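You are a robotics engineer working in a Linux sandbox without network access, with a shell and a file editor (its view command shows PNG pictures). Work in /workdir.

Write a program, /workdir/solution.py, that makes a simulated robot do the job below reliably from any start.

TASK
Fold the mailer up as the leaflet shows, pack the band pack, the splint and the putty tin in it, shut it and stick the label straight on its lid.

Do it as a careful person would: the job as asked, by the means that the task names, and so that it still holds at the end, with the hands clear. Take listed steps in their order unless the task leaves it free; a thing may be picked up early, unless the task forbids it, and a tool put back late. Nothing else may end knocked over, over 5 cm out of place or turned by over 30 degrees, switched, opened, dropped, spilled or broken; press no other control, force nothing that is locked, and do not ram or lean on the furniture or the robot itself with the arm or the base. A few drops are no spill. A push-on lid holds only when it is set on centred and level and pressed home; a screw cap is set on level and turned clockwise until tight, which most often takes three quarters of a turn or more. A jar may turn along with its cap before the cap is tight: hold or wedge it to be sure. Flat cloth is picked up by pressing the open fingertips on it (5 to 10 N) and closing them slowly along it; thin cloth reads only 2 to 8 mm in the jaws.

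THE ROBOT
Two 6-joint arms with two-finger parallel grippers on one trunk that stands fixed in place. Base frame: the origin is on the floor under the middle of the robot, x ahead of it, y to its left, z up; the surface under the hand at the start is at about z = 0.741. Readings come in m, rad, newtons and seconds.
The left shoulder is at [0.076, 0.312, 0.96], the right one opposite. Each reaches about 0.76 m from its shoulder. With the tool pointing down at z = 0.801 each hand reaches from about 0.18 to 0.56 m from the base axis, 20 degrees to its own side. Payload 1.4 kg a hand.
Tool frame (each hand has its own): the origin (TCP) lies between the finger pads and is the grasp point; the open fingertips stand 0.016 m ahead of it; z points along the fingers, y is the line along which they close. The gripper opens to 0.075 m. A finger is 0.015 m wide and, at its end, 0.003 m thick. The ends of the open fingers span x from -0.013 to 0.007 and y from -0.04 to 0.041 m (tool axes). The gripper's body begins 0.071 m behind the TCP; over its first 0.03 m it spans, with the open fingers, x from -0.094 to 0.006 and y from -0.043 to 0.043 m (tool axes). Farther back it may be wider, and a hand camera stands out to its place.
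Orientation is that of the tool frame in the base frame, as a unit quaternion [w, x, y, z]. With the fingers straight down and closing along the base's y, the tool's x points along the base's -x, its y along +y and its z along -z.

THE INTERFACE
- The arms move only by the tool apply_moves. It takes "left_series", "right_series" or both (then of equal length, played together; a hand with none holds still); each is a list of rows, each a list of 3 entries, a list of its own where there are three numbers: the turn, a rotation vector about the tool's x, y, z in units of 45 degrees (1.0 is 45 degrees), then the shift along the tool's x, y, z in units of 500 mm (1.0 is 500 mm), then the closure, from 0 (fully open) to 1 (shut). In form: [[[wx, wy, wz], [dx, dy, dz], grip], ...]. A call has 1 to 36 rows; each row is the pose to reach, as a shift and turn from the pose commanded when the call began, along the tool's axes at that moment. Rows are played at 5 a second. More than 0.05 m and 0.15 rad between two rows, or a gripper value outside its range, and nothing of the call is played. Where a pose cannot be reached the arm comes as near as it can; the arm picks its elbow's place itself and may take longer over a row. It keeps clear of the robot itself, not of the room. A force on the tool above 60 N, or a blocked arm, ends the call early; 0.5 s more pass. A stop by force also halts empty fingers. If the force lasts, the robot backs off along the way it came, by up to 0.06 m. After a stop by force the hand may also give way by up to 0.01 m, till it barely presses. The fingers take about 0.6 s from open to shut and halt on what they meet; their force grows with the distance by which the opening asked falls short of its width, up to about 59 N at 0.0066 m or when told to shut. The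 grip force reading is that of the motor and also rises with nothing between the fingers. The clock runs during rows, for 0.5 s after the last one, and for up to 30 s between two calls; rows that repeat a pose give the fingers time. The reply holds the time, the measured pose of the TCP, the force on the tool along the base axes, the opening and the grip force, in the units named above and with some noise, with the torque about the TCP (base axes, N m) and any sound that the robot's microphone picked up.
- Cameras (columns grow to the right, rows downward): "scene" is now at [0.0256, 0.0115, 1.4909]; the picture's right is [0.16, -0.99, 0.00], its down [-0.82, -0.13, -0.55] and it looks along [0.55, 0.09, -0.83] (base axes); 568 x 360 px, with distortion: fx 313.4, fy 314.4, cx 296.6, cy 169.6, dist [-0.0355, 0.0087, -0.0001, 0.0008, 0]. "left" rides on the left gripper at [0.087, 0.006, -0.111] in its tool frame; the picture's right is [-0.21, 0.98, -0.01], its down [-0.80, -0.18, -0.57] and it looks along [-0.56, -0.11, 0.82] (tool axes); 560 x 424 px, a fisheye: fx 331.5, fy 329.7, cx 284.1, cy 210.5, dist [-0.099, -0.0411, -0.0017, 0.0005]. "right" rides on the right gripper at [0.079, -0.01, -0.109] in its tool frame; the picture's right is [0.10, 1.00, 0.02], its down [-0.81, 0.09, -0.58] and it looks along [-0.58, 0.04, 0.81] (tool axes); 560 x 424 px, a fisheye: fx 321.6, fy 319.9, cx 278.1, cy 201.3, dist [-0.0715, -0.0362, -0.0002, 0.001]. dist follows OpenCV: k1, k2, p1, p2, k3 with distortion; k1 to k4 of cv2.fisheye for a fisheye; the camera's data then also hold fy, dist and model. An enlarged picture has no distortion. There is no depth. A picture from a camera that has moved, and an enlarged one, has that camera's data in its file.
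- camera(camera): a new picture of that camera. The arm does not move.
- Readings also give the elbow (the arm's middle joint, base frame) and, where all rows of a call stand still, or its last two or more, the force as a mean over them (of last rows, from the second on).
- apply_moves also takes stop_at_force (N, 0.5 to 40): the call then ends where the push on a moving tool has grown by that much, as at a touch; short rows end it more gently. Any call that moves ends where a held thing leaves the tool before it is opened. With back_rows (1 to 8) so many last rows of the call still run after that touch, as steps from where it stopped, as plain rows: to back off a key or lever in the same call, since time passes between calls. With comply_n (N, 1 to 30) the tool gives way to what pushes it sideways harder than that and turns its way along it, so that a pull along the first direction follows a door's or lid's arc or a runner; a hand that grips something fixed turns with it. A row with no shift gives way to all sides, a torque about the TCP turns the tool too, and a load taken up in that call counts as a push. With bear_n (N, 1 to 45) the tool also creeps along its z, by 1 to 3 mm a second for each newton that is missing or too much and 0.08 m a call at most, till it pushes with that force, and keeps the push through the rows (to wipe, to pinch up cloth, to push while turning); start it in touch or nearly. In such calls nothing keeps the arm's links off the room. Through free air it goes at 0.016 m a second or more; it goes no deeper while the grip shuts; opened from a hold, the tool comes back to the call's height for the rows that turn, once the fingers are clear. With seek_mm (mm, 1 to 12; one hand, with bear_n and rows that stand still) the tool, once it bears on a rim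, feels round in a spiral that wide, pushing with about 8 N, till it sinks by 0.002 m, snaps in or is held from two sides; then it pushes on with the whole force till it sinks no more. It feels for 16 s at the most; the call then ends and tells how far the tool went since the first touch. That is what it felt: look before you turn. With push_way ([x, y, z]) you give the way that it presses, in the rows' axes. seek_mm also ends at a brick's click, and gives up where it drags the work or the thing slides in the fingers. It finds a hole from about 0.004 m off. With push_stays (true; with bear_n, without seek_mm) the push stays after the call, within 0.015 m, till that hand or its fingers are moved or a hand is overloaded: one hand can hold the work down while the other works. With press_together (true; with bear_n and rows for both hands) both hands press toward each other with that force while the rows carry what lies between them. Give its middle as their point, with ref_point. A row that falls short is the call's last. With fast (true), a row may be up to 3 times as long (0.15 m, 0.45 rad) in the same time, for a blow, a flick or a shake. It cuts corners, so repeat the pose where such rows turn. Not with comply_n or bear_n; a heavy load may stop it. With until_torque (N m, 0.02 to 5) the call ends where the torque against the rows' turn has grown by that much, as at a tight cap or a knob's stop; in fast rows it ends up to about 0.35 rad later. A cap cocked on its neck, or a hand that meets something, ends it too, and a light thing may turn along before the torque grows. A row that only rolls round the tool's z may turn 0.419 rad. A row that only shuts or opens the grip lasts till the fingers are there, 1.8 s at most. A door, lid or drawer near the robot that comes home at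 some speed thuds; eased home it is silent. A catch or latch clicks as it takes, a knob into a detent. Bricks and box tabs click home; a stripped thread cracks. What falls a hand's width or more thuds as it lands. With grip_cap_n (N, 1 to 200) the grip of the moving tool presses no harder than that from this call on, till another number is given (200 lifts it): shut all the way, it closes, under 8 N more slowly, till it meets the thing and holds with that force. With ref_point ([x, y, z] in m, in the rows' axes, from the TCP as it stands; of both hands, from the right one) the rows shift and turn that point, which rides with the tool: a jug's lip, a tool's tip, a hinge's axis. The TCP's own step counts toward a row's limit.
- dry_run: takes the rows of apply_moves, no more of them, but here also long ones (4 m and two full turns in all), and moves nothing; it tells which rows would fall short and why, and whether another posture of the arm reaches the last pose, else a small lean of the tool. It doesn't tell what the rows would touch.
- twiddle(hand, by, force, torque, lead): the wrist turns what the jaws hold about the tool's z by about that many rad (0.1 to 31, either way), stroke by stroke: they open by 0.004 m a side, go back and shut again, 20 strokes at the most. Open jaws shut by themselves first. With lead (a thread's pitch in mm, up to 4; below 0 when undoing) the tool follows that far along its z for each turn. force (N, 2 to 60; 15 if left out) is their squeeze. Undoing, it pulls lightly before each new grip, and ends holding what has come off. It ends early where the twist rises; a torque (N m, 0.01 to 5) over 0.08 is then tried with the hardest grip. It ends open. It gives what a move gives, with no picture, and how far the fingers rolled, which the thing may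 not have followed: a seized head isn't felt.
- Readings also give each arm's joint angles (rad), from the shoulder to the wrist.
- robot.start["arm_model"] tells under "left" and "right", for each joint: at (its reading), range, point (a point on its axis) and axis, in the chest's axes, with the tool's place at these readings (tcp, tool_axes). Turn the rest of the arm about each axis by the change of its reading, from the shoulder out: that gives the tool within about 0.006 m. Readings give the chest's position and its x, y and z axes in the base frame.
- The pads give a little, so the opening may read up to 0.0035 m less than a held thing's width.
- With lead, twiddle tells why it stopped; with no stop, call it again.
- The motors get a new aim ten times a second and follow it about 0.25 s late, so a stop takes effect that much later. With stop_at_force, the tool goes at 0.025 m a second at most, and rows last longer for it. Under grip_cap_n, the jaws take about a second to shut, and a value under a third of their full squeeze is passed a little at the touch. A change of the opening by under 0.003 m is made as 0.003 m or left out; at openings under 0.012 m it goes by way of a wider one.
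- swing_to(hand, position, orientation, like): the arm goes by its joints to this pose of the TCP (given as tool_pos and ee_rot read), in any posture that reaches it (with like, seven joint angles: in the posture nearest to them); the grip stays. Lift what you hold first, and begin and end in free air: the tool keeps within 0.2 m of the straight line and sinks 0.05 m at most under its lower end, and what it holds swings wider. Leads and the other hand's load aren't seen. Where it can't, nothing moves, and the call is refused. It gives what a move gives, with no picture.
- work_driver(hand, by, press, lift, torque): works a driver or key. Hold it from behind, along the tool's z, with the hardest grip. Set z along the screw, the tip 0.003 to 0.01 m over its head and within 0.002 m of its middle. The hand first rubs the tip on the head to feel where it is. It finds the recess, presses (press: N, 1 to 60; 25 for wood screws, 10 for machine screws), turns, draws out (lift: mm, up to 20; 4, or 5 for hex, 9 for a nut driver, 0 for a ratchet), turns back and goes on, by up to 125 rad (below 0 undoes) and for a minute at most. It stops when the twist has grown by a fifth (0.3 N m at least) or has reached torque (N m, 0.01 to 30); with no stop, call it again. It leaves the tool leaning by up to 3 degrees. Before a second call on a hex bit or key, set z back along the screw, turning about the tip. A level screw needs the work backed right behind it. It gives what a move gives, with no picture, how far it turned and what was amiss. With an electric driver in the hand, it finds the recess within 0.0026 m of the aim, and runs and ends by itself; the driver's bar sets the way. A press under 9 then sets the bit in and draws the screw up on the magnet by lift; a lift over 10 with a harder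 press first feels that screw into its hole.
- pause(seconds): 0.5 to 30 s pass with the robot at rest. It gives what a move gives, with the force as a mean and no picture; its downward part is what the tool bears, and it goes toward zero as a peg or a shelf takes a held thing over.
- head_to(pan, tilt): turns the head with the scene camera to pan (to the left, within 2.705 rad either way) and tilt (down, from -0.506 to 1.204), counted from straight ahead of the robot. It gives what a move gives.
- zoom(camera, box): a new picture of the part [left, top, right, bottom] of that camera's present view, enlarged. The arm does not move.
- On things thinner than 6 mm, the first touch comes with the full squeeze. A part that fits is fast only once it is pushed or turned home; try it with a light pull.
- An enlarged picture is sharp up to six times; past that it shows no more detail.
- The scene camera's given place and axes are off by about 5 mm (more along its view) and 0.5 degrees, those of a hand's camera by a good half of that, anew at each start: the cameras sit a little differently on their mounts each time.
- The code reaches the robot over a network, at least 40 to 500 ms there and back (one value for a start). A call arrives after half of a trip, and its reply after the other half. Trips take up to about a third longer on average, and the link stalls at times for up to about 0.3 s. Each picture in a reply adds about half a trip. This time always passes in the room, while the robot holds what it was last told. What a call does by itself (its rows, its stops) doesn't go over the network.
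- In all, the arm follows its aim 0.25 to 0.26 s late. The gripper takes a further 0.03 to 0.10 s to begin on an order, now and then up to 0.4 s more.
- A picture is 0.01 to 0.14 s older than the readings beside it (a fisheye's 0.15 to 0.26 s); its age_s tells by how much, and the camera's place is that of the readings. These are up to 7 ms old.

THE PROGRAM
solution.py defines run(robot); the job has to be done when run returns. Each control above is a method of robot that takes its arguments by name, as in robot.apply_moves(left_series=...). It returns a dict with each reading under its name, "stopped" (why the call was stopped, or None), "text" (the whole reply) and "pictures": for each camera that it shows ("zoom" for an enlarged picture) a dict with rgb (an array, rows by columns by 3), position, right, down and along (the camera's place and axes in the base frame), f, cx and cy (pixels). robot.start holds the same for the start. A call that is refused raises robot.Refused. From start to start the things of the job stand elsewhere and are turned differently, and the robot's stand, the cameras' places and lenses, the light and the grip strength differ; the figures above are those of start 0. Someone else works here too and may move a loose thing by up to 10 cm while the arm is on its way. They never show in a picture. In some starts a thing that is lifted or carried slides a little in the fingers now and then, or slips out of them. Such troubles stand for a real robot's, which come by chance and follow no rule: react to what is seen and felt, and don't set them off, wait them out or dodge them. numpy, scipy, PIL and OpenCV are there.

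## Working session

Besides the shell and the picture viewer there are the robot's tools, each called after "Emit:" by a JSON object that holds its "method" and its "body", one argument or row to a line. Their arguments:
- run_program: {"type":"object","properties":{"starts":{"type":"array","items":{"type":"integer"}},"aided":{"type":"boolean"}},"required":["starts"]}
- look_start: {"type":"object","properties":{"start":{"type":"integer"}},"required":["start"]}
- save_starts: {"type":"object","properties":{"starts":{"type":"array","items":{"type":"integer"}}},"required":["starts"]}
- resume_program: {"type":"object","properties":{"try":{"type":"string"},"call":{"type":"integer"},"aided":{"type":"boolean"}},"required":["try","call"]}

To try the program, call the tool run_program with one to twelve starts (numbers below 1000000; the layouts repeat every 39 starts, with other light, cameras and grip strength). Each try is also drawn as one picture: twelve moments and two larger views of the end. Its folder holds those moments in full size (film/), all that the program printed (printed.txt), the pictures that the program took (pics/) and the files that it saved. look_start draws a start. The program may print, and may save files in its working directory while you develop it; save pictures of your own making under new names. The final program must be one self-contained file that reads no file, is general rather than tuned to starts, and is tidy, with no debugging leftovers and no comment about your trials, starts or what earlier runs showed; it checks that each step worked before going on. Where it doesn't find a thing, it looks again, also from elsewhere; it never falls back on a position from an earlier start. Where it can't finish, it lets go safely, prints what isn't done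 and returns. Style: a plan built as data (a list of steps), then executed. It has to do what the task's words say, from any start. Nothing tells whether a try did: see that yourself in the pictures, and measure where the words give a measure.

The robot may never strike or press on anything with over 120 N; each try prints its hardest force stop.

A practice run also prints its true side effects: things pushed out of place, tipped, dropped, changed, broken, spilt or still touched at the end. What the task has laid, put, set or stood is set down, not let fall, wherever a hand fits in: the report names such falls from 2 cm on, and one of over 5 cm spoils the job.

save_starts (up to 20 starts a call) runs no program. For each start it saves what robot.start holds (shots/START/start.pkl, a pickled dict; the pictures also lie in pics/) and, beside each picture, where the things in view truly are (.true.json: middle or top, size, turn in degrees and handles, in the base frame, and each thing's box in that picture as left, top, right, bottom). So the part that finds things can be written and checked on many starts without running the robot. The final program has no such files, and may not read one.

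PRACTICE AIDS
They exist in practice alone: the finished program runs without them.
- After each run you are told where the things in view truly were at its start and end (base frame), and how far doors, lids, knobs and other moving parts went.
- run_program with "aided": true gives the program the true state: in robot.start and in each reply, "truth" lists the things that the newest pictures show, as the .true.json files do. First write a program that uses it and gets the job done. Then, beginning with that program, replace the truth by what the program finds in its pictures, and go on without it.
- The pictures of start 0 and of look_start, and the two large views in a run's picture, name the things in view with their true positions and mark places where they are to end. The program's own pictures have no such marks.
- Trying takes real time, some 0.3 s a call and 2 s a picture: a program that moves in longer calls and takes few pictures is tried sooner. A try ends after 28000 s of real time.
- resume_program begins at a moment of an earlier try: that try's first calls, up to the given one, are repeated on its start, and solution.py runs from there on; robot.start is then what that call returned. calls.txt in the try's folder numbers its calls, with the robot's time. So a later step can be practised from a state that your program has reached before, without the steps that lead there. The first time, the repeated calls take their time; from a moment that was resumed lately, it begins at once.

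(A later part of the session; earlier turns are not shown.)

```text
truly, at the end (base frame, m): mailer middle [0.304, 0.117, 0.749], turned -98.0 degrees; band pack middle [0.343, 0.451, 0.756], turned 103.0 degrees; mailer inside top [0.308, 0.116, 0.75], turned -98.0 degrees; splint middle [0.233, -0.177, 0.757], turned 96.0 degrees; putty tin middle [0.257, 0.416, 0.756], turned -162.0 degrees; label middle [0.442, -0.198, 0.822], turned -61.0 degrees; mailer left inner wall middle [0.334, 0.319, 0.749], turned to 0.0 degrees (shut 90.0, open 0.0); mailer left wall top middle [0.329, 0.285, 0.749], turned to 0.0 degrees (shut 90.0, open 0.0); mailer left front ear middle [0.232, 0.256, 0.749], turned to -0.0 degrees (shut 90.0, open 0.0); mailer left outer wall middle [0.324, 0.251, 0.749], turned to 0.0 degrees (shut 90.0, open 0.0); mailer left back ear middle [0.413, 0.23, 0.749], turned to 0.0 degrees (shut 90.0, open 0.0); label feeder middle [0.475, -0.18, 0.785], turned -61.0 degrees; mailer front wall middle [0.212, 0.13, 0.749], turned to 0.0 degrees (shut 90.0, open 0.0); mailer left lid wing middle [0.504, 0.204, 0.749], turned to 0.0 degrees (shut 90.0, open 0.0); mailer back wall middle [0.396, 0.103, 0.749], turned to -0.0 degrees (shut 90.0, open 0.0); mailer right inner wall middle [0.275, -0.085, 0.749], turned to 0.0 degrees (shut 90.0, open 0.0)
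truly, parts that move: mailer right outer wall turns from 90 (shut) to 0 (open) degrees: 0 at the start, 0 to 0 on the way, 0 at the end; mailer right wall top turns from 90 (shut) to 0 (open) degrees: 0 at the start, 0 to 0 on the way, 0 at the end; mailer right front ear turns from 90 (shut) to 0 (open) degrees: -0 at the start, -0 to -0 on the way, -0 at the end; mailer right inner wall turns from 90 (shut) to 0 (open) degrees: 0 at the start, 0 to 0 on the way, 0 at the end; mailer right back ear turns from 90 (shut) to 0 (open) degrees: 0 at the start, 0 to 0 on the way, 0 at the end; mailer front wall turns from 90 (shut) to 0 (open) degrees: 0 at the start, 0 to 0 on the way, 0 at the end; mailer back wall turns from 90 (shut) to 0 (open) degrees: -0 at the start, -0 to -0 on the way, -0 at the end; mailer left wall top turns from 90 (shut) to 0 (open) degrees: 0 at the start, 0 to 0 on the way, 0 at the end
Traceback (most recent call last):
  File "solution.py", line 2371, in run
    if n in TRUTH and (n not in b.items if n!='label' else b.label is None): b.eyes.close_up(np.array(TRUTH[n]['centre']),.13,.1)
                                                                             ~~~~~~~~~~~~~~~^^^^^^^^^^^^^^^^^^^^^^^^^^^^^^^^^^^^^
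  File "solution.py", line 1166, in close_up
    half = np.minimum(whole.focal * (half_width, half_height) / apply(inverse(whole.pose), point)[2], whole.size / 2 - 1)
                      ^^^^^^^^^^^
AttributeError: 'NoneType' object has no attribute 'focal'

start 22: the program crashed; ended at 8 s after 9 calls; force stops 0; side effects: none; picture: runs/109_start22/film.png
truly, at the start (base frame, m): mailer middle [0.448, 0.075, 0.739], turned -108.0 degrees; band pack middle [0.497, -0.253, 0.747], turned -118.0 degrees; mailer inside top [0.452, 0.074, 0.741], turned -108.0 degrees; splint middle [0.61, 0.389, 0.747], turned 114.0 degrees; putty tin middle [0.523, 0.386, 0.747], turned -65.0 degrees; label middle [0.647, -0.159, 0.813], turned -113.0 degrees; mailer front wall middle [0.36, 0.103, 0.739], turned to 0.0 degrees (shut 90.0, open 0.0); mailer left front ear middle [0.399, 0.224, 0.739], turned to -0.0 degrees (shut 90.0, open 0.0); mailer right front ear middle [0.322, -0.019, 0.739], turned to -0.0 degrees (shut 90.0, open 0.0); mailer left outer wall middle [0.489, 0.204, 0.739], turned to 0.0 degrees (shut 90.0, open 0.0); mailer left wall top middle [0.499, 0.237, 0.739], turned to 0.0 degrees (shut 90.0, open 0.0); mailer left inner wall middle [0.51, 0.27, 0.739], turned to 0.0 degrees (shut 90.0, open 0.0); mailer right outer wall middle [0.407, -0.053, 0.739], turned to 0.0 degrees (shut 90.0, open 0.0); mailer back wall middle [0.537, 0.047, 0.739], turned to -0.0 degrees (shut 90.0, open 0.0); mailer right wall top middle [0.397, -0.087, 0.739], turned to 0.0 degrees (shut 90.0, open 0.0); mailer left back ear middle [0.574, 0.169, 0.739], turned to 0.0 degrees (shut 90.0, open 0.0)
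truly, at the end (base frame, m): mailer middle [0.448, 0.075, 0.739], turned -108.0 degrees; band pack middle [0.497, -0.253, 0.747], turned -118.0 degrees; mailer inside top [0.452, 0.074, 0.741], turned -108.0 degrees; splint middle [0.61, 0.389, 0.747], turned 114.0 degrees; putty tin middle [0.523, 0.386, 0.747], turned -65.0 degrees; label middle [0.647, -0.159, 0.813], turned -113.0 degrees; mailer left front ear middle [0.399, 0.224, 0.739], turned to -0.0 degrees (shut 90.0, open 0.0); mailer left inner wall middle [0.51, 0.27, 0.739], turned to 0.0 degrees (shut 90.0, open 0.0); mailer left wall top middle [0.499, 0.237, 0.739], turned to 0.0 degrees (shut 90.0, open 0.0); mailer left outer wall middle [0.489, 0.204, 0.739], turned to 0.0 degrees (shut 90.0, open 0.0); mailer right inner wall middle [0.387, -0.119, 0.739], turned to 0.0 degrees (shut 90.0, open 0.0); mailer front wall middle [0.36, 0.103, 0.739], turned to 0.0 degrees (shut 90.0, open 0.0)
truly, parts that move: mailer front wall turns from 90 (shut) to 0 (open) degrees: 0 at the start, 0 to 0 on the way, 0 at the end; mailer left front ear turns from 90 (shut) to 0 (open) degrees: -0 at the start, -0 to -0 on the way, -0 at the end; mailer right front ear turns from 90 (shut) to 0 (open) degrees: -0 at the start, -0 to -0 on the way, -0 at the end; mailer left outer wall turns from 90 (shut) to 0 (open) degrees: 0 at the start, 0 to 0 on the way, 0 at the end; mailer left wall top turns from 90 (shut) to 0 (open) degrees: 0 at the start, 0 to 0 on the way, 0 at the end; mailer left inner wall turns from 90 (shut) to 0 (open) degrees: 0 at the start, 0 to 0 on the way, 0 at the end; mailer right outer wall turns from 90 (shut) to 0 (open) degrees: 0 at the start, 0 to 0 on the way, 0 at the end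; mailer back wall turns from 90 (shut) to 0 (open) degrees: -0 at the start, -0 to -0 on the way, -0 at the end
Traceback (most recent call last):
  File "solution.py", line 2371, in run
    if n in TRUTH and (n not in b.items if n!='label' else b.label is None): b.eyes.close_up(np.array(TRUTH[n]['centre']),.13,.1)
                                                                             ~~~~~~~~~~~~~~~^^^^^^^^^^^^^^^^^^^^^^^^^^^^^^^^^^^^^
  File "solution.py", line 1166, in close_up
    half = np.minimum(whole.focal * (half_width, half_height) / apply(inverse(whole.pose), point)[2], whole.size / 2 - 1)
                      ^^^^^^^^^^^
AttributeError: 'NoneType' object has no attribute 'focal'

start 25: the program crashed; ended at 6 s after 9 calls; force stops 0; side effects: none; picture: runs/109_start25/film.png
truly, at the start (base frame, m): mailer middle [0.447, 0.078, 0.742], turned -120.0 degrees; band pack middle [0.415, 0.291, 0.749], turned 13.0 degrees; mailer inside top [0.451, 0.076, 0.743], turned -120.0 degrees; splint middle [0.636, 0.293, 0.748], turned -41.0 degrees; putty tin middle [0.621, -0.255, 0.749], turned 63.0 degrees; label middle [0.739, -0.16, 0.815], turned -96.0 degrees; mailer left front ear middle [0.43, 0.234, 0.742], turned to -0.0 degrees (shut 90.0, open 0.0); mailer right inner wall middle [0.347, -0.099, 0.742], turned to 0.0 degrees (shut 90.0, open 0.0); mailer right wall top middle [0.364, -0.07, 0.742], turned to 0.0 degrees (shut 90.0, open 0.0)
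truly, at the end (base frame, m): mailer middle [0.447, 0.078, 0.742], turned -120.0 degrees; band pack middle [0.415, 0.291, 0.749], turned 13.0 degrees; mailer inside top [0.451, 0.076, 0.743], turned -120.0 degrees; splint middle [0.636, 0.293, 0.748], turned -41.0 degrees; putty tin middle [0.621, -0.255, 0.749], turned 63.0 degrees; label middle [0.739, -0.16, 0.815], turned -96.0 degrees; mailer left front ear middle [0.43, 0.234, 0.742], turned to -0.0 degrees (shut 90.0, open 0.0); mailer left inner wall middle [0.548, 0.256, 0.742], turned to 0.0 degrees (shut 90.0, open 0.0); mailer front wall middle [0.367, 0.124, 0.742], turned to 0.0 degrees (shut 90.0, open 0.0); mailer left wall top middle [0.531, 0.226, 0.742], turned to 0.0 degrees (shut 90.0, open 0.0); mailer right inner wall middle [0.347, -0.099, 0.742], turned to 0.0 degrees (shut 90.0, open 0.0); mailer left outer wall middle [0.514, 0.196, 0.742], turned to 0.0 degrees (shut 90.0, open 0.0)
truly, parts that move: mailer left front ear turns from 90 (shut) to 0 (open) degrees: -0 at the start, -0 to -0 on the way, -0 at the end; mailer right inner wall turns from 90 (shut) to 0 (open) degrees: 0 at the start, 0 to 0 on the way, 0 at the end; mailer right wall top turns from 90 (shut) to 0 (open) degrees: 0 at the start, 0 to 0 on the way, 0 at the end; mailer left inner wall turns from 90 (shut) to 0 (open) degrees: 0 at the start, 0 to 0 on the way, 0 at the end; mailer front wall turns from 90 (shut) to 0 (open) degrees: 0 at the start, 0 to 0 on the way, 0 at the end; mailer left wall top turns from 90 (shut) to 0 (open) degrees: 0 at the start, 0 to 0 on the way, 0 at the end; mailer left outer wall turns from 90 (shut) to 0 (open) degrees: 0 at the start, 0 to 0 on the way, 0 at the end
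Traceback (most recent call last):
  File "solution.py", line 2371, in run
    if n in TRUTH and (n not in b.items if n!='label' else b.label is None): b.eyes.close_up(np.array(TRUTH[n]['centre']),.13,.1)
                                                                             ~~~~~~~~~~~~~~~^^^^^^^^^^^^^^^^^^^^^^^^^^^^^^^^^^^^^
  File "solution.py", line 1166, in close_up
    half = np.minimum(whole.focal * (half_width, half_height) / apply(inverse(whole.pose), point)[2], whole.size / 2 - 1)
                      ^^^^^^^^^^^
AttributeError: 'NoneType' object has no attribute 'focal'

start 27: the program crashed; ended at 9 s after 9 calls; force stops 0; side effects: none; picture: runs/109_start27/film.png
truly, at the start (base frame, m): mailer middle [0.42, 0.025, 0.746], turned 11.0 degrees; band pack middle [0.515, 0.321, 0.754], turned 27.0 degrees; mailer inside top [0.419, 0.029, 0.748], turned 11.0 degrees; splint middle [0.31, 0.382, 0.754], turned -74.0 degrees; putty tin middle [0.251, -0.194, 0.755], turned 95.0 degrees; label middle [0.591, -0.216, 0.82], turned -69.0 degrees; mailer left wall top middle [0.253, -0.008, 0.746], turned to 0.0 degrees (shut 90.0, open 0.0); mailer left outer wall middle [0.288, -0.002, 0.746], turned to 0.0 degrees (shut 90.0, open 0.0); mailer left inner wall middle [0.22, -0.015, 0.746], turned to 0.0 degrees (shut 90.0, open 0.0); mailer left front ear middle [0.313, -0.09, 0.746], turned to -0.0 degrees (shut 90.0, open 0.0); mailer lid middle [0.384, 0.206, 0.746], turned to -0.0 degrees (shut 90.0, open 0.0); mailer left lid wing middle [0.271, 0.184, 0.746], turned to 0.0 degrees (shut 90.0, open 0.0); mailer tuck flap middle [0.367, 0.292, 0.746], turned to -0.0 degrees (shut 90.0, open 0.0); mailer left back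 ear middle [0.277, 0.09, 0.746], turned to 0.0 degrees (shut 90.0, open 0.0); mailer back wall middle [0.402, 0.116, 0.746], turned to -0.0 degrees (shut 90.0, open 0.0); mailer front wall middle [0.438, -0.066, 0.746], turned to 0.0 degrees (shut 90.0, open 0.0)
truly, at the end (base frame, m): mailer middle [0.42, 0.025, 0.746], turned 11.0 degrees; band pack middle [0.515, 0.321, 0.754], turned 27.0 degrees; mailer inside top [0.419, 0.029, 0.748], turned 11.0 degrees; splint middle [0.31, 0.382, 0.754], turned -74.0 degrees; putty tin middle [0.251, -0.194, 0.755], turned 95.0 degrees; label middle [0.591, -0.216, 0.82], turned -69.0 degrees; mailer tuck flap middle [0.367, 0.292, 0.746], turned to -0.0 degrees (shut 90.0, open 0.0); mailer left lid wing middle [0.271, 0.184, 0.746], turned to 0.0 degrees (shut 90.0, open 0.0); mailer lid middle [0.384, 0.206, 0.746], turned to -0.0 degrees (shut 90.0, open 0.0); mailer right lid wing middle [0.497, 0.229, 0.746], turned to 0.0 degrees (shut 90.0, open 0.0); mailer back wall middle [0.402, 0.116, 0.746], turned to -0.0 degrees (shut 90.0, open 0.0); mailer left back ear middle [0.277, 0.09, 0.746], turned to 0.0 degrees (shut 90.0, open 0.0); mailer left front ear middle [0.313, -0.09, 0.746], turned to -0.0 degrees (shut 90.0, open 0.0)
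truly, parts that move: mailer left wall top turns from 90 (shut) to 0 (open) degrees: 0 at the start, 0 to 0 on the way, 0 at the end; mailer left outer wall turns from 90 (shut) to 0 (open) degrees: 0 at the start, 0 to 0 on the way, 0 at the end; mailer left inner wall turns from 90 (shut) to 0 (open) degrees: 0 at the start, 0 to 0 on the way, 0 at the end; mailer left front ear turns from 90 (shut) to 0 (open) degrees: -0 at the start, -0 to -0 on the way, -0 at the end; mailer lid turns from 90 (shut) to 0 (open) degrees: -0 at the start, -0 to -0 on the way, -0 at the end; mailer left lid wing turns from 90 (shut) to 0 (open) degrees: 0 at the start, 0 to 0 on the way, 0 at the end; mailer tuck flap turns from 90 (shut) to 0 (open) degrees: -0 at the start, -0 to -0 on the way, -0 at the end; mailer left back ear turns from 90 (shut) to 0 (open) degrees: 0 at the start, 0 to 0 on the way, 0 at the end
Traceback (most recent call last):
  File "solution.py", line 2371, in run
    if n in TRUTH and (n not in b.items if n!='label' else b.label is None): b.eyes.close_up(np.array(TRUTH[n]['centre']),.13,.1)
                                                                             ~~~~~~~~~~~~~~~^^^^^^^^^^^^^^^^^^^^^^^^^^^^^^^^^^^^^
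  File "solution.py", line 1166, in close_up
    half = np.minimum(whole.focal * (half_width, half_height) / apply(inverse(whole.pose), point)[2], whole.size / 2 - 1)
                      ^^^^^^^^^^^
AttributeError: 'NoneType' object has no attribute 'focal'

start 31: the program crashed; ended at 9 s after 9 calls; force stops 0; side effects: none; picture: runs/109_start31/film.png
truly, at the start (base frame, m): mailer middle [0.479, 0.021, 0.741], turned 124.0 degrees; band pack middle [0.447, -0.414, 0.749], turned -6.0 degrees; mailer inside top [0.476, 0.019, 0.742], turned 124.0 degrees; splint middle [0.279, 0.41, 0.748], turned -159.0 degrees; putty tin middle [0.494, 0.282, 0.749], turned -119.0 degrees; label middle [0.546, -0.293, 0.814], turned -79.0 degrees; mailer right back ear middle [0.332, 0.076, 0.741], turned to 0.0 degrees (shut 90.0, open 0.0); mailer right wall top middle [0.384, 0.162, 0.741], turned to 0.0 degrees (shut 90.0, open 0.0); mailer right inner wall middle [0.365, 0.191, 0.741], turned to 0.0 degrees (shut 90.0, open 0.0); mailer right outer wall middle [0.404, 0.133, 0.741], turned to 0.0 degrees (shut 90.0, open 0.0); mailer right lid wing middle [0.261, 0.014, 0.741], turned to 0.0 degrees (shut 90.0, open 0.0); mailer back wall middle [0.401, -0.031, 0.741], turned to -0.0 degrees (shut 90.0, open 0.0); mailer right front ear middle [0.484, 0.178, 0.741], turned to -0.0 degrees (shut 90.0, open 0.0); mailer lid middle [0.326, -0.082, 0.741], turned to 0.0 degrees (shut 90.0, open 0.0); mailer front wall middle [0.556, 0.073, 0.741], turned to 0.0 degrees (shut 90.0, open 0.0); mailer tuck flap middle [0.253, -0.131, 0.741], turned to -0.0 degrees (shut 90.0, open 0.0)
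truly, at the end (base frame, m): mailer middle [0.479, 0.021, 0.741], turned 124.0 degrees; band pack middle [0.447, -0.414, 0.749], turned -6.0 degrees; mailer inside top [0.476, 0.019, 0.742], turned 124.0 degrees; splint middle [0.279, 0.41, 0.748], turned -159.0 degrees; putty tin middle [0.494, 0.282, 0.749], turned -119.0 degrees; label middle [0.546, -0.293, 0.814], turned -79.0 degrees; mailer right inner wall middle [0.365, 0.191, 0.741], turned to 0.0 degrees (shut 90.0, open 0.0); mailer left lid wing middle [0.389, -0.178, 0.741], turned to 0.0 degrees (shut 90.0, open 0.0); mailer right wall top middle [0.384, 0.162, 0.741], turned to 0.0 degrees (shut 90.0, open 0.0); mailer tuck flap middle [0.253, -0.131, 0.741], turned to -0.0 degrees (shut 90.0, open 0.0); label feeder middle [0.583, -0.286, 0.777], turned -79.0 degrees; mailer right outer wall middle [0.404, 0.133, 0.741], turned to 0.0 degrees (shut 90.0, open 0.0); mailer right front ear middle [0.484, 0.178, 0.741], turned to -0.0 degrees (shut 90.0, open 0.0)
truly, parts that move: mailer right back ear turns from 90 (shut) to 0 (open) degrees: 0 at the start, 0 to 0 on the way, 0 at the end; mailer right wall top turns from 90 (shut) to 0 (open) degrees: 0 at the start, 0 to 0 on the way, 0 at the end; mailer right inner wall turns from 90 (shut) to 0 (open) degrees: 0 at the start, 0 to 0 on the way, 0 at the end; mailer right outer wall turns from 90 (shut) to 0 (open) degrees: 0 at the start, 0 to 0 on the way, 0 at the end; mailer right lid wing turns from 90 (shut) to 0 (open) degrees: 0 at the start, 0 to 0 on the way, 0 at the end; mailer back wall turns from 90 (shut) to 0 (open) degrees: -0 at the start, -0 to -0 on the way, -0 at the end; mailer right front ear turns from 90 (shut) to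 0 (open) degrees: -0 at the start, -0 to -0 on the way, -0 at the end; mailer lid turns from 90 (shut) to 0 (open) degrees: 0 at the start, 0 to 0 on the way, 0 at the end
Traceback (most recent call last):
  File "solution.py", line 2371, in run
    if n in TRUTH and (n not in b.items if n!='label' else b.label is None): b.eyes.close_up(np.array(TRUTH[n]['centre']),.13,.1)
                                                                             ~~~~~~~~~~~~~~~^^^^^^^^^^^^^^^^^^^^^^^^^^^^^^^^^^^^^
  File "solution.py", line 1166, in close_up
    half = np.minimum(whole.focal * (half_width, half_height) / apply(inverse(whole.pose), point)[2], whole.size / 2 - 1)
                      ^^^^^^^^^^^
AttributeError: 'NoneType' object has no attribute 'focal'

start 35: the program crashed; ended at 5 s after 9 calls; force stops 0; side effects: none; picture: runs/109_start35/film.png
truly, at the start (base frame, m): mailer middle [0.382, 0.074, 0.747], turned -114.0 degrees; band pack middle [0.654, 0.239, 0.755], turned 97.0 degrees; mailer inside top [0.386, 0.073, 0.749], turned -114.0 degrees; splint middle [0.414, -0.237, 0.754], turned -155.0 degrees; putty tin middle [0.582, 0.186, 0.756], turned -17.0 degrees; label middle [0.622, -0.3, 0.821], turned -93.0 degrees; mailer left front ear middle [0.349, 0.228, 0.747], turned to -0.0 degrees (shut 90.0, open 0.0); mailer left inner wall middle [0.464, 0.261, 0.747], turned to 0.0 degrees (shut 90.0, open 0.0); mailer left wall top middle [0.45, 0.23, 0.747], turned to 0.0 degrees (shut 90.0, open 0.0); mailer left outer wall middle [0.436, 0.198, 0.747], turned to 0.0 degrees (shut 90.0, open 0.0); mailer front wall middle [0.297, 0.111, 0.747], turned to 0.0 degrees (shut 90.0, open 0.0); mailer right inner wall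 middle [0.301, -0.113, 0.747], turned to 0.0 degrees (shut 90.0, open 0.0)
truly, at the end (base frame, m): mailer middle [0.382, 0.074, 0.747], turned -114.0 degrees; band pack middle [0.654, 0.239, 0.755], turned 97.0 degrees; mailer inside top [0.386, 0.073, 0.749], turned -114.0 degrees; splint middle [0.414, -0.237, 0.754], turned -155.0 degrees; putty tin middle [0.582, 0.186, 0.756], turned -17.0 degrees; label middle [0.622, -0.3, 0.821], turned -93.0 degrees; mailer left front ear middle [0.349, 0.228, 0.747], turned to -0.0 degrees (shut 90.0, open 0.0); mailer left inner wall middle [0.464, 0.261, 0.747], turned to 0.0 degrees (shut 90.0, open 0.0); mailer left wall top middle [0.45, 0.23, 0.747], turned to 0.0 degrees (shut 90.0, open 0.0); mailer left outer wall middle [0.436, 0.198, 0.747], turned to 0.0 degrees (shut 90.0, open 0.0); mailer front wall middle [0.297, 0.111, 0.747], turned to 0.0 degrees (shut 90.0, open 0.0); mailer right inner wall middle [0.301, -0.113, 0.747], turned to 0.0 degrees (shut 90.0, open 0.0); mailer right wall top middle [0.314, -0.082, 0.747], turned to 0.0 degrees (shut 90.0, open 0.0)
truly, parts that move: mailer left front ear turns from 90 (shut) to 0 (open) degrees: -0 at the start, -0 to -0 on the way, -0 at the end; mailer left inner wall turns from 90 (shut) to 0 (open) degrees: 0 at the start, 0 to 0 on the way, 0 at the end; mailer left wall top turns from 90 (shut) to 0 (open) degrees: 0 at the start, 0 to 0 on the way, 0 at the end; mailer left outer wall turns from 90 (shut) to 0 (open) degrees: 0 at the start, 0 to 0 on the way, 0 at the end; mailer front wall turns from 90 (shut) to 0 (open) degrees: 0 at the start, 0 to 0 on the way, 0 at the end; mailer right inner wall turns from 90 (shut) to 0 (open)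 degrees: 0 at the start, 0 to 0 on the way, 0 at the end; mailer right wall top turns from 90 (shut) to 0 (open) degrees: 0 at the start, 0 to 0 on the way, 0 at the end
Traceback (most recent call last):
  File "solution.py", line 2371, in run
    if n in TRUTH and (n not in b.items if n!='label' else b.label is None): b.eyes.close_up(np.array(TRUTH[n]['centre']),.13,.1)
                                                                             ~~~~~~~~~~~~~~~^^^^^^^^^^^^^^^^^^^^^^^^^^^^^^^^^^^^^
  File "solution.py", line 1166, in close_up
    half = np.minimum(whole.focal * (half_width, half_height) / apply(inverse(whole.pose), point)[2], whole.size / 2 - 1)
                      ^^^^^^^^^^^
AttributeError: 'NoneType' object has no attribute 'focal'

start 36: the program crashed; ended at 8 s after 9 calls; force stops 0; side effects: none; picture: runs/109_start36/film.png
truly, at the start (base frame, m): mailer middle [0.251, 0.193, 0.741], turned -87.0 degrees; band pack middle [0.294, 0.489, 0.749], turned -100.0 degrees; mailer inside top [0.255, 0.193, 0.743], turned -87.0 degrees; splint middle [0.447, 0.411, 0.748], turned -45.0 degrees; putty tin middle [0.335, -0.196, 0.749], turned -45.0 degrees; label middle [0.511, -0.182, 0.815], turned -110.0 degrees; mailer right inner wall middle [0.263, -0.011, 0.741], turned to 0.0 degrees (shut 90.0, open 0.0); mailer right wall top middle [0.261, 0.024, 0.741], turned to 0.0 degrees (shut 90.0, open 0.0); mailer right outer wall middle [0.259, 0.058, 0.741], turned to 0.0 degrees (shut 90.0, open 0.0); mailer right back ear middle [0.35, 0.071, 0.741], turned to 0.0 degrees (shut 90.0, open 0.0); mailer right front ear middle [0.167, 0.061, 0.741], turned to -0.0 degrees (shut 90.0, open 0.0); mailer left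 outer wall middle [0.243, 0.328, 0.741], turned to 0.0 degrees (shut 90.0, open 0.0); mailer right lid wing middle [0.443, 0.089, 0.741], turned to 0.0 degrees (shut 90.0, open 0.0); mailer left wall top middle [0.241, 0.363, 0.741], turned to 0.0 degrees (shut 90.0, open 0.0); mailer left back ear middle [0.335, 0.326, 0.741], turned to 0.0 degrees (shut 90.0, open 0.0); mailer back wall middle [0.344, 0.199, 0.741], turned to -0.0 degrees (shut 90.0, open 0.0)
truly, at the end (base frame, m): mailer middle [0.251, 0.193, 0.741], turned -87.0 degrees; band pack middle [0.294, 0.489, 0.749], turned -100.0 degrees; mailer inside top [0.255, 0.193, 0.743], turned -87.0 degrees; splint middle [0.447, 0.411, 0.748], turned -45.0 degrees; putty tin middle [0.335, -0.196, 0.749], turned -45.0 degrees; label middle [0.511, -0.182, 0.815], turned -110.0 degrees; mailer left inner wall middle [0.239, 0.397, 0.741], turned to 0.0 degrees (shut 90.0, open 0.0); mailer left wall top middle [0.241, 0.363, 0.741], turned to 0.0 degrees (shut 90.0, open 0.0); mailer left outer wall middle [0.243, 0.328, 0.741], turned to 0.0 degrees (shut 90.0, open 0.0); mailer left back ear middle [0.335, 0.326, 0.741], turned to 0.0 degrees (shut 90.0, open 0.0); mailer left front ear middle [0.152, 0.315, 0.741], turned to -0.0 degrees (shut 90.0, open 0.0); mailer left lid wing middle [0.429, 0.319, 0.741], turned to 0.0 degrees (shut 90.0, open 0.0); mailer back wall middle [0.344, 0.199, 0.741], turned to -0.0 degrees (shut 90.0, open 0.0); mailer front wall middle [0.158, 0.188, 0.741], turned to 0.0 degrees (shut 90.0, open 0.0); mailer lid middle [0.435, 0.204, 0.741], turned to -0.0 degrees (shut 90.0, open 0.0); mailer tuck flap middle [0.523, 0.209, 0.741], turned to -0.0 degrees (shut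 90.0, open 0.0)
truly, parts that move: mailer right inner wall turns from 90 (shut) to 0 (open) degrees: 0 at the start, 0 to 0 on the way, 0 at the end; mailer right wall top turns from 90 (shut) to 0 (open) degrees: 0 at the start, 0 to 0 on the way, 0 at the end; mailer right outer wall turns from 90 (shut) to 0 (open) degrees: 0 at the start, 0 to 0 on the way, 0 at the end; mailer right back ear turns from 90 (shut) to 0 (open) degrees: 0 at the start, 0 to 0 on the way, 0 at the end; mailer right front ear turns from 90 (shut) to 0 (open) degrees: -0 at the start, -0 to -0 on the way, -0 at the end; mailer left outer wall turns from 90 (shut) to 0 (open) degrees: 0 at the start, 0 to 0 on the way, 0 at the end; mailer right lid wing turns from 90 (shut) to 0 (open) degrees: 0 at the start, 0 to 0 on the way, 0 at the end; mailer left wall top turns from 90 (shut) to 0 (open) degrees: 0 at the start, 0 to 0 on the way, 0 at the end
Traceback (most recent call last):
  File "solution.py", line 2371, in run
    if n in TRUTH and (n not in b.items if n!='label' else b.label is None): b.eyes.close_up(np.array(TRUTH[n]['centre']),.13,.1)
                                                                             ~~~~~~~~~~~~~~~^^^^^^^^^^^^^^^^^^^^^^^^^^^^^^^^^^^^^
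  File "solution.py", line 1166, in close_up
    half = np.minimum(whole.focal * (half_width, half_height) / apply(inverse(whole.pose), point)[2], whole.size / 2 - 1)
                      ^^^^^^^^^^^
AttributeError: 'NoneType' object has no attribute 'focal'
```

```bash
cd /workdir && head -c 1200 runs/109_start0/log.txt; cat runs/109_start0/calls.txt | cut -c1-150
```

```text
    x, view = eyes.search("mailer", find)
              ~~~~~~~~~~~^^^^^^^^^^^^^^^^
  File "solution.py", line 1174, in search
    self.turn(head)
    ~~~~~~~~~^^^^^^
  File "solution.py", line 1157, in turn
    self.overview()
    ~~~~~~~~~~~~~^^
  File "solution.py", line 1160, in overview
    self.whole = self.corrected(self.rig.robot.camera(camera="scene"), "scene")
                 ~~~~~~~~~~~~~~^^^^^^^^^^^^^^^^^^^^^^^^^^^^^^^^^^^^^^^^^^^^^^^^
  File "solution.py", line 1148, in corrected
    view = View(self.rig.note(reply)["pictures"][camera])
                ~~~~~~~~~~~~~^^^^^^^
  File "solution.py", line 2250, in _new
    def _new(*a,**k): return f(old,*a,**k)
                             ~^^^^^^^^^^^^
  File "solution.py", line 2255, in _
    before=dict(TRUTH);take_truth(r);NOW[0]=r['time_s'];NOW[1]+=1
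                                            ~^^^^^^^^^^
KeyError: 'time_s'

 1176, in search
    if (found := find()) is not None:
                 ~~~~^^
  File "solution.py", line 1250, in find
    guess = spot_label(bench.eyes.overview(), bench.mailer[2, 3], bench.table_hue)
                       ~~~~~~~~~~~~~~~~~~~^^
  File "solution.py", line 1160, in overview
    se1 0.8 s apply_moves
2 3.8 s apply_moves
3 4.9 s head_to
4 6.0 s pause
5 6.0 s camera
6 6.1 s camera
7 6.2 s camera
8 6.3 s camera
9 6.4 s camera
```

```bash
cd /workdir && python3 - <<'EOF'
import sys;sys.path.insert(0,'/workdir/tools')
from ed import sub
sub('look.py','View(self.rig.note(reply)["pictures"][camera])','View(reply["pictures"][camera])','bench.rig.note(bench.rig.robot.camera(camera=hand))["pictures"]','bench.rig.robot.camera(camera=hand)["pictures"]')
sub('exp/dev.py','''@wrapped(Rig,'note')
def _(old,self,r):
    before=dict(TRUTH);take_truth(r);NOW[0]=r['time_s'];NOW[1]+=1
''','''@wrapped(Eyes,'corrected')
def _(old,self,r,camera):
    _moved(r);return old(self,r,camera)
def _moved(r):
    before=dict(TRUTH);take_truth(r);NOW[1]+=1
''',"""log('   MOVED',n,f"[{r['time_s']:.0f}s]",""","""log('   MOVED',n,f"[{NOW[0]:.0f}s]",""",
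"    e=' ; '.join(","@wrapped(Rig,'note')\ndef _(old,self,r):\n    NOW[0]=r['time_s'];_moved(r)\n    e=' ; '.join(",
"(e or r['stopped']) and not r.get('pictures')","e or r['stopped']","    guess=view.pose;c=","    NOW[1]+=1;guess=view.pose;c=")
sub('tools/fake.py','    def reply(s,**pics):\n','    def reply(s,**pics):\n        if pics: return dict(text="",stopped=None,pictures=pics)\n')
EOF
sh b.sh p1; PERC=1 python3 tools/fake.py 12 2>&1 | cut -c1-200 | tail -2
```

```text
real 11.210291624069214 [80.00000000000004, 96]
```

Emit:
{"method": "run_program", "body": {
  "starts": [13],
  "aided": true
}}

```text
start 13: the program ran to its end; ended at 101 s after 79 calls; force stops 0; side effects: none; picture: runs/110_start13/film.png
truly, at the start (base frame, m): mailer middle [0.454, 0.065, 0.744], turned 35.0 degrees; band pack middle [0.607, -0.306, 0.752], turned 35.0 degrees; mailer inside top [0.452, 0.068, 0.746], turned 35.0 degrees; splint middle [0.228, 0.353, 0.752], turned -179.0 degrees; putty tin middle [0.53, 0.379, 0.752], turned -123.0 degrees; label middle [0.515, -0.19, 0.818], turned -63.0 degrees; mailer lid middle [0.348, 0.216, 0.744], turned to -0.0 degrees (shut 90.0, open 0.0); mailer back wall middle [0.401, 0.141, 0.744], turned to -0.0 degrees (shut 90.0, open 0.0); mailer left lid wing middle [0.253, 0.15, 0.744], turned to 0.0 degrees (shut 90.0, open 0.0); mailer left back ear middle [0.297, 0.066, 0.744], turned to 0.0 degrees (shut 90.0, open 0.0); mailer tuck flap middle [0.298, 0.287, 0.744], turned to -0.0 degrees (shut 90.0, open 0.0); mailer right lid wing middle [0.442, 0.283, 0.744], turned to 0.0 degrees (shut 90.0, open 0.0); mailer right back ear middle [0.506, 0.213, 0.744], turned to 0.0 degrees (shut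 90.0, open 0.0); mailer left outer wall middle [0.344, -0.013, 0.744], turned to 0.0 degrees (shut 90.0, open 0.0); mailer left wall top middle [0.316, -0.033, 0.744], turned to 0.0 degrees (shut 90.0, open 0.0); mailer right outer wall middle [0.565, 0.143, 0.744], turned to 0.0 degrees (shut 90.0, open 0.0)
truly, at the end (base frame, m): mailer middle [0.454, 0.065, 0.744], turned 35.0 degrees; band pack middle [0.607, -0.306, 0.752], turned 35.0 degrees; mailer inside top [0.452, 0.068, 0.746], turned 35.0 degrees; splint middle [0.228, 0.353, 0.752], turned -179.0 degrees; putty tin middle [0.53, 0.379, 0.752], turned -123.0 degrees; label middle [0.515, -0.19, 0.818], turned -63.0 degrees; mailer tuck flap middle [0.298, 0.287, 0.744], turned to -0.0 degrees (shut 90.0, open 0.0); mailer right lid wing middle [0.442, 0.283, 0.744], turned to 0.0 degrees (shut 90.0, open 0.0); mailer lid middle [0.348, 0.216, 0.744], turned to -0.0 degrees (shut 90.0, open 0.0); mailer left lid wing middle [0.253, 0.15, 0.744], turned to 0.0 degrees (shut 90.0, open 0.0); mailer right back ear middle [0.506, 0.213, 0.744], turned to 0.0 degrees (shut 90.0, open 0.0); mailer back wall middle [0.401, 0.141, 0.744], turned to -0.0 degrees (shut 90.0, open 0.0)
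truly, parts that move: mailer lid turns from 90 (shut) to 0 (open) degrees: -0 at the start, -0 to -0 on the way, -0 at the end; mailer back wall turns from 90 (shut) to 0 (open) degrees: -0 at the start, -0 to -0 on the way, -0 at the end; mailer left lid wing turns from 90 (shut) to 0 (open) degrees: 0 at the start, 0 to 0 on the way, 0 at the end; mailer left back ear turns from 90 (shut) to 0 (open) degrees: 0 at the start, 0 to 0 on the way, 0 at the end; mailer tuck flap turns from 90 (shut) to 0 (open) degrees: -0 at the start, -0 to -0 on the way, -0 at the end; mailer right lid wing turns from 90 (shut) to 0 (open) degrees: 0 at the start, 0 to 0 on the way, 0 at the end; mailer right back ear turns from 90 (shut) to 0 (open) degrees: 0 at the start, 0 to 0 on the way, 0 at the end; mailer left outer wall turns from 90 (shut) to 0 (open) degrees: 0 at the start, 0 to 0 on the way, 0 at the end
```

```bash
cd /workdir && cut -c1-200 runs/110_start13/log.txt
```

```text
  BLANK [454 68 741] 36 err[0 3] 0.6 dz-2.1 edge 0.206 -0.04
  LABEL [515 -186 816] -63 err[0 4] -0.1 dz-2.0
  ITEM band pack [608 -301 741] 36 err[1 5] 0.9 size[79 47 18] [80 47 19] tilt 0 in [-89 -390 0] 0
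  ITEM splint [228 355 741] 3 err[-0 2] 1.6 size[72 43 18] [74 44 19] tilt 0 in [-18 365 0] -33
  ITEM putty tin [531 384 741] 30 err[1 5] -27.3 size[48 48 17] [53 53 19] tilt 0 in [247 212 0] -6
real 14.061072587966919 [6.3, 15]
   fit n=7 p85=0.89 max=2.4
   fit n=8 p85=0.90 max=2.4
   fit n=9 p85=0.87 max=2.4
  CAL 14/5.9 7/0.5 3/1.1 1/0.2 2/0.2 2/0.5 0/0.4 1/0.3 1/0.2 0/0.4
   fit n=10 p85=0.90 max=2.4
  SEEN [57s] [454 68 741] 36 err[0 3] 0.6 c[95] 0s |
  errors [-11 20 -11 9 -8 24 -13 9 1 24 9 9 3 24 17 2 -3 -2 -7 -0 2] {'left hand'}
   fit n=7 p85=0.90 max=1.4
   fit n=8 p85=1.01 max=1.4
   fit n=9 p85=0.94 max=1.9
  CAL 9/3.4 3/0.9 2/0.5 1/0.3 2/0.6 2/0.3 1/0.2 2/0.3 3/0.6 2/0.1
   fit n=10 p85=0.90 max=1.9
  SEEN [101s] [454 68 741] 36 err[-0 3] 0.5 c[95] 0s | Lfe=3
  errors [-1 -1 -13 -7 -14 4 -0 3 -4 26 8 8 2 20 13 0 7 4 2 8 9] {'left hand', 'right hand'}
real 125.75270247459412 [101.0, 79]
```

```bash
cd /workdir && ls runs/110_start13/pics | head -20 | tr '\n' ' '; python3 tools/mont.py tmp/m.jpg 4 0.7 $(for d in runs/109_start*; do ls $d/pics/*scene.png | sed -n 2p; done)
```

```text
000_left.json 000_left.png 000_right.json 000_right.png 000_scene.json 000_scene.png 006_scene.json 006_scene.png 007_scene.json 007_scene.png 008_zoom.json 008_zoom.png 009_scene.json 009_scene.png 010_zoom.json 010_zoom.png 011_scene.json 011_scene.png 012_zoom.json 012_zoom.png 
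```

View /workdir/tmp/m.jpg

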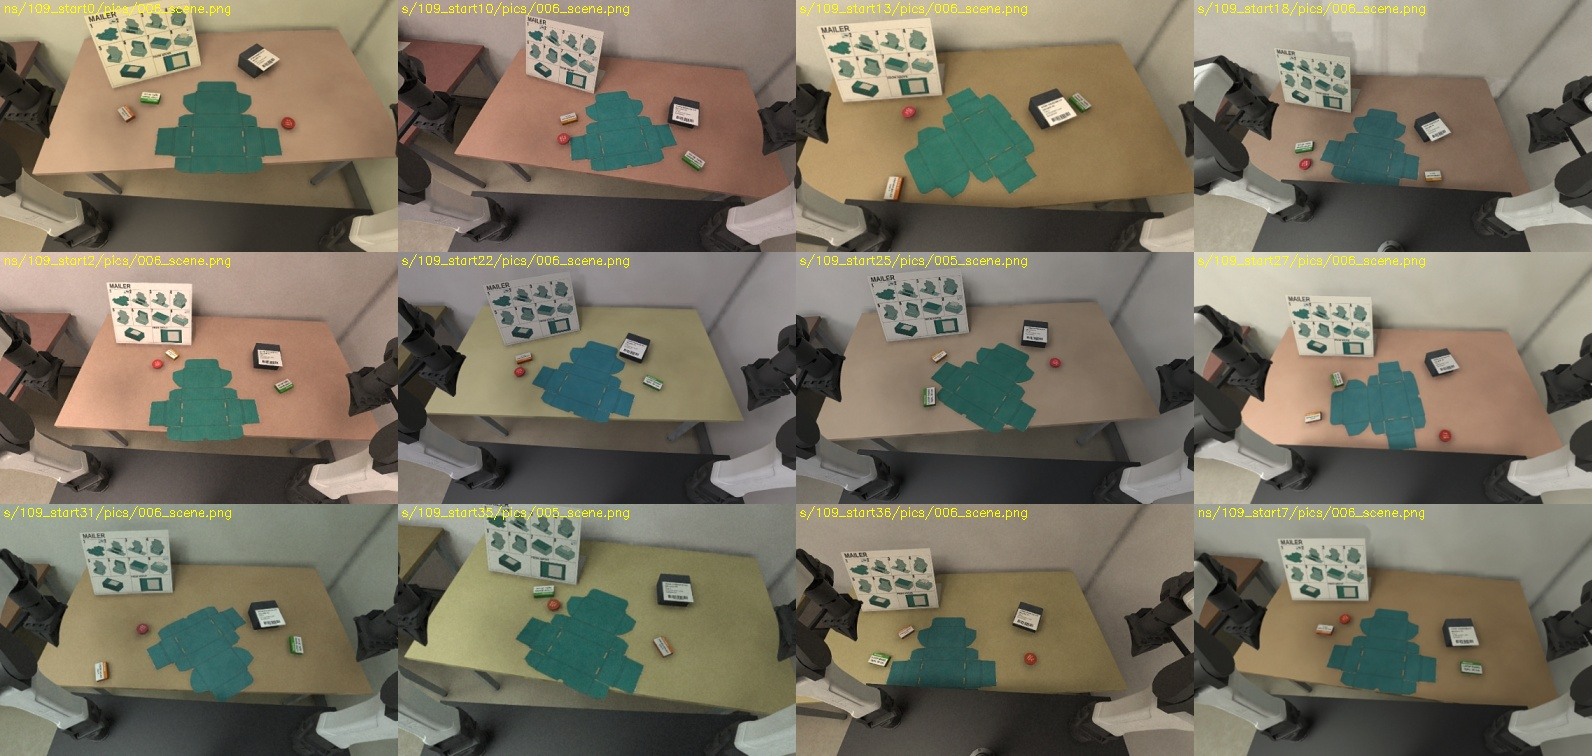

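```bash
cd /workdir && cat > tools/surv.py <<'EOF'
import sys,glob,json;sys.path.insert(0,'/workdir/tools')
from fake import *
from solution import *
from builtins import print
def load(f):
    p=json.load(open(f[:-3]+'json'));p['rgb']=cv2.imread(f)[...,::-1].copy();return p
if __name__=='__main__':
  ims=[]
  for d in sorted(glob.glob('/workdir/runs/'+sys.argv[1])):
    st=int(d.split('start')[1]);f=Fake(st%39);f.start['pictures']['scene']=p=load(sorted(glob.glob(d+'/pics/*scene.png'))[1]);b=Bench(Rig(f));S.TRUTH.update(f.truth);S.log=lambda *a:0
    try: find_blank(b)
    except Trouble as e: print(st,e);continue
    v=b.eyes.whole;h=b.mailer[2,3];im=p['rgb'][...,::-1].copy()
    def dots(P,c):
        for u in v.project(P).reshape(-1,2): cv2.circle(im,tuple(int(k) for k in u),1,c,-1)
    L=spot_label(v,h,b.table_hue);known=[apply(b.mailer,RIM)];s=''
    if L is not None: known.append(box_points(L@FEEDER_FOOT,FEEDER));s+=estr(L,f.truth['label'])
    for n in ITEMS:
        q=spot_item(v,n,h);t=f.truth[n];s+=f" {n[:4]}{None if q is None else (q[:2]-t['centre'][:2])*1e3}";known.append(box_points(level(*t['centre'][:2],h,t['yaw']*DEG),t['size']))
    lf=standing_things(v,h,known);dots(lf[::10],(0,0,255));dots(np.array([(b.edge[0]+b.edge[1]*y,y,h) for y in np.linspace(-.6,.6,40)]),(0,255,255));dots(apply(b.mailer,RIM[::4]),(255,0,255))
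    print(st,estr(b.mailer,f.truth['mailer']),'label',s,'leaf',*((lf.min(0)[:2]*1e3,lf.max(0)[:2]*1e3) if len(lf) else ()),'edge %.3f %.2f'%b.edge);ims.append(cv2.resize(im[:300,30:540],None,fx=.72,fy=.72,interpolation=cv2.INTER_AREA))
  ims+=[ims[0]*0]*(-len(ims)%4);cv2.imwrite('/workdir/tmp/m.jpg',np.vstack([np.hstack(ims[k:k+4]) for k in range(0,len(ims),4)]))
EOF
python3 - <<'EOF'
import sys;sys.path.insert(0,'/workdir/tools')
from ed import sub
sub('look.py','if agree.mean() > 0.7 else None','if agree[apply(level(*x[:4]), BLANK_OUTLINE[0])[:, 0] > 0.23].mean() > 0.7 else None')
EOF
sh b.sh; python3 tools/surv.py '109_*' 2>&1 | tail -20; sed -n 102,118p src/sight.py; sed -n 166,236p src/sight.py
```

```text
0 err[-3 -6] -0.4 label err[-4 -10] 2.0 band[-22 -9] spli[-17 -35] putt[-6 -7] leaf [672 136] [848 584] edge 0.287 -0.03
10 err[-1 1] 0.3 label err[3 3] -3.0 band[-10 18] spli[-26 -4] putt[-5 -0] leaf [720 40] [868 488] edge 0.272 0.10
13 err[-0 3] 0.6 label err[0 5] 3.0 band[-11 23] spli[-11 -19] putt[-3 2] leaf [588 264] [632 584] edge 0.206 -0.04
18 err[-6 -8] -0.5 label err[-7 -7] 1.0 band[-30 7] spli[-26 9] putt[-5 -9] leaf [568 248] [616 584] edge 0.182 0.00
2 err[2 7] -0.5 label err[-1 6] 1.0 band[-24 17] spliNone putt[-1 6] leaf [748 56] [876 552] edge 0.257 0.00
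22 err[-10 1] 0.4 label err[-12 -1] -3.0 band[-3 -30] spli[-34 -10] putt[-12 -2] leaf [696 120] [828 584] edge 0.305 -0.03
25 err[6 2] 0.9 label err[6 5] 4.0 band[24 23] spliNone putt[7 5] leaf [740 224] [872 592] edge 0.302 -0.13
27 err[7 0] 0.5 label err[9 1] 1.0 bandNone spliNone putt[8 -1] leaf [684 136] [748 584] edge 0.197 -0.01
31 err[3 -6] -0.2 label err[4 -7] 3.0 band[1 14] spli[-1 -30] putt[-7 -8] leaf [704 168] [740 584] edge 0.221 0.00
35 err[-3 -1] 0.5 label err[-2 0] 1.0 band[-29 -2] spli[-13 -24] puttNone leaf [704 88] [852 552] edge 0.245 0.11
36 err[2 0] 0.0 label err[-1 -3] 2.0 band[16 -26] spliNone putt[-2 2] leaf [512 -600] [744 584] edge 0.170 -0.09
7 err[5 4] 0.4 label err[9 4] 2.0 band[24 -22] spliNone putt[2 5] leaf [688 168] [716 584] edge 0.221 0.08
class MailerFit:
    """Finds the place and the creases with which the mailer looks as in a view."""

    def __init__(self, view, height, locked=None):
        self.view, self.height, self.contrast, self.locked = view, height, greenness(view.rgb), locked or {}
        teal = tealness(view.rgb)
        parts = blobs(closed(teal > 0.5, 7), 1200)
        if not parts:
            raise Trouble("the mailer is not in sight")
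        self.card = binary_fill_holes(parts[0])
        self.gain = cv2.resize(np.maximum(teal, 0.5 * self.card) - 0.4, None, fx=0.5, fy=0.5, interpolation=cv2.INTER_AREA)
        dx, dy = (cv2.Sobel(cv2.GaussianBlur(self.contrast, (0, 0), 0.7), -1, *order) for order in ((1, 0), (0, 1)))
        edges, heading = cv2.Canny(dx.astype(np.int16), dy.astype(np.int16), 18, 30, L2gradient=True) > 0, np.arctan2(-dy, -dx)
        self.from_edges = np.array([cv2.distanceTransform(
            (~(edges & (np.abs(wrap(heading - k * math.pi / 8)) < 0.5))).astype(np.uint8), cv2.DIST_L2, 3) for k in range(16)])

    @staticmethod
    def weights(self, x):
        places = self.places(x)
        return self.showing(places, self.silhouette(places))[2]

    def covering(self, x):
        return np.sum(self.gain, where=self.silhouette(self.places(x)) > 0)

    def score(self, x, blur=2.0):
        places = self.places(x)
        mask = self.silhouette(places)
        pixels, across, weights = self.showing(places, mask)
        columns, rows = np.clip(pixels.round().astype(int), 0, self.view.size - 1).T
        away = self.from_edges[np.round(np.arctan2(across[:, 1], across[:, 0]) * 8 / math.pi).astype(int) % 16, rows, columns]
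        return weights @ (np.exp(-(away / blur) ** 2) - 0.4) + 0.2 * np.sum(self.gain, where=mask > 0)

    def refine(self, x, reaches=(7, 4, 2.5), give=4.0):
        """The nearest good fit, and the panels of it whose rims are not where they should show."""
        x, agree = fit_outline(self.view, self.contrast, lambda x: self.rims(self.places(x)), x,
                               np.array([0.01, 0.01, 0.06] + [give] * len(BENDS)), reaches, lambda x: 0.3 * self.weights(x))
        x[3:] = np.clip(x[3:], *np.transpose(list(BENDS.values())))
        weights = self.weights(x)
        missing, due = np.bincount(RIM_OWNERS, weights * ~agree), np.bincount(RIM_OWNERS, weights)
        return x, [name for name, a, b in zip(PANELS, missing, due) if a > 1.5 + 0.25 * b]

    def locate(self, x, turns):
        """Shifts and turns the mailer as it is till it covers the card in the picture."""
        def centred(x):
            middles = [self.view.on_plane(np.argwhere(mask).mean(0)[::-1] * scale, self.height) if mask.any() else 0
                       for mask, scale in ((self.card[::2, ::2], 2), (self.silhouette(self.places(x)), 2))]
            return x + np.pad((middles[0] - middles[1])[:2], (0, len(x) - 2))

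        ways = np.eye(len(x))[:3]
        x = max([x] + [centred(centred(x + ways[2] * turn * DEG)) for turn in turns], key=self.covering)
        for step in (8, 4, 4, 2, 2):
            for way in ways * np.array([[MM], [MM], [0.4 * DEG]]):
                x = max((x + k * step * way for k in (0, -1, 1)), key=self.covering)
        return x

    def scan(self, x, names, step):
        """The best state with any angle of a crease, or of a side wall's two: it stays rolled up only when upright."""
        index = [BEND_INDEX[name] for name in names]
        grid = np.stack(np.meshgrid(*(np.arange(*BENDS[name], step) for name in names)), -1).reshape(-1, len(names))
        grid = grid[(grid[:, -1] < 135) | (grid[:, 0] > 78)]
        states = np.tile(x, (len(grid), 1))
        states[:, index] = grid
        return max([x, *states], key=lambda y: self.score(y, 1.5 + step / 4) - min(1.5, np.abs(y - x).sum() / 10))

    def track(self, mailer, guesses, turns):
        """From where the mailer was and what its creases may be to what they are; and how well that covers the card."""
        x, doubtful = max((self.refine(self.locate(self.state(mailer, angles), turns)) for angles in guesses),
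                          key=lambda fit: self.score(fit[0]))
        doubtful += [name for name in PANELS if np.ptp([angles.get(name, 0) for angles in guesses]) > 3]
        for _ in range(3):
            y, doubtful = x, set(doubtful) - set(self.locked)
            if {"back", "lid"} & doubtful:
                y = self.scan(y if self.locked else self.scan(y, ["back"], 1.5), ["lid"], 2)
            for name in BENDS:
                hand = name.split()[0]
                if name.endswith("outer") and set(side_panels(hand)[:3]) & doubtful:
                    y = self.scan(y, [name, f"{hand} rolled"], 7.5)
                elif name in doubtful and name not in ("back", "lid"):
                    y = self.scan(y, [name], 2.5)
            if y is x:
                break
            y, doubtful = self.refine(y)
            if self.score(y) < self.score(x) + 0.5:
                break
            x = y
        mask = self.silhouette(self.places(x)) > 0
        card = cv2.resize(self.card.astype(np.uint8), mask.shape[::-1]) > 0
        return *self.unpack(x), np.sum(mask & card) / np.sum(mask | card)
```

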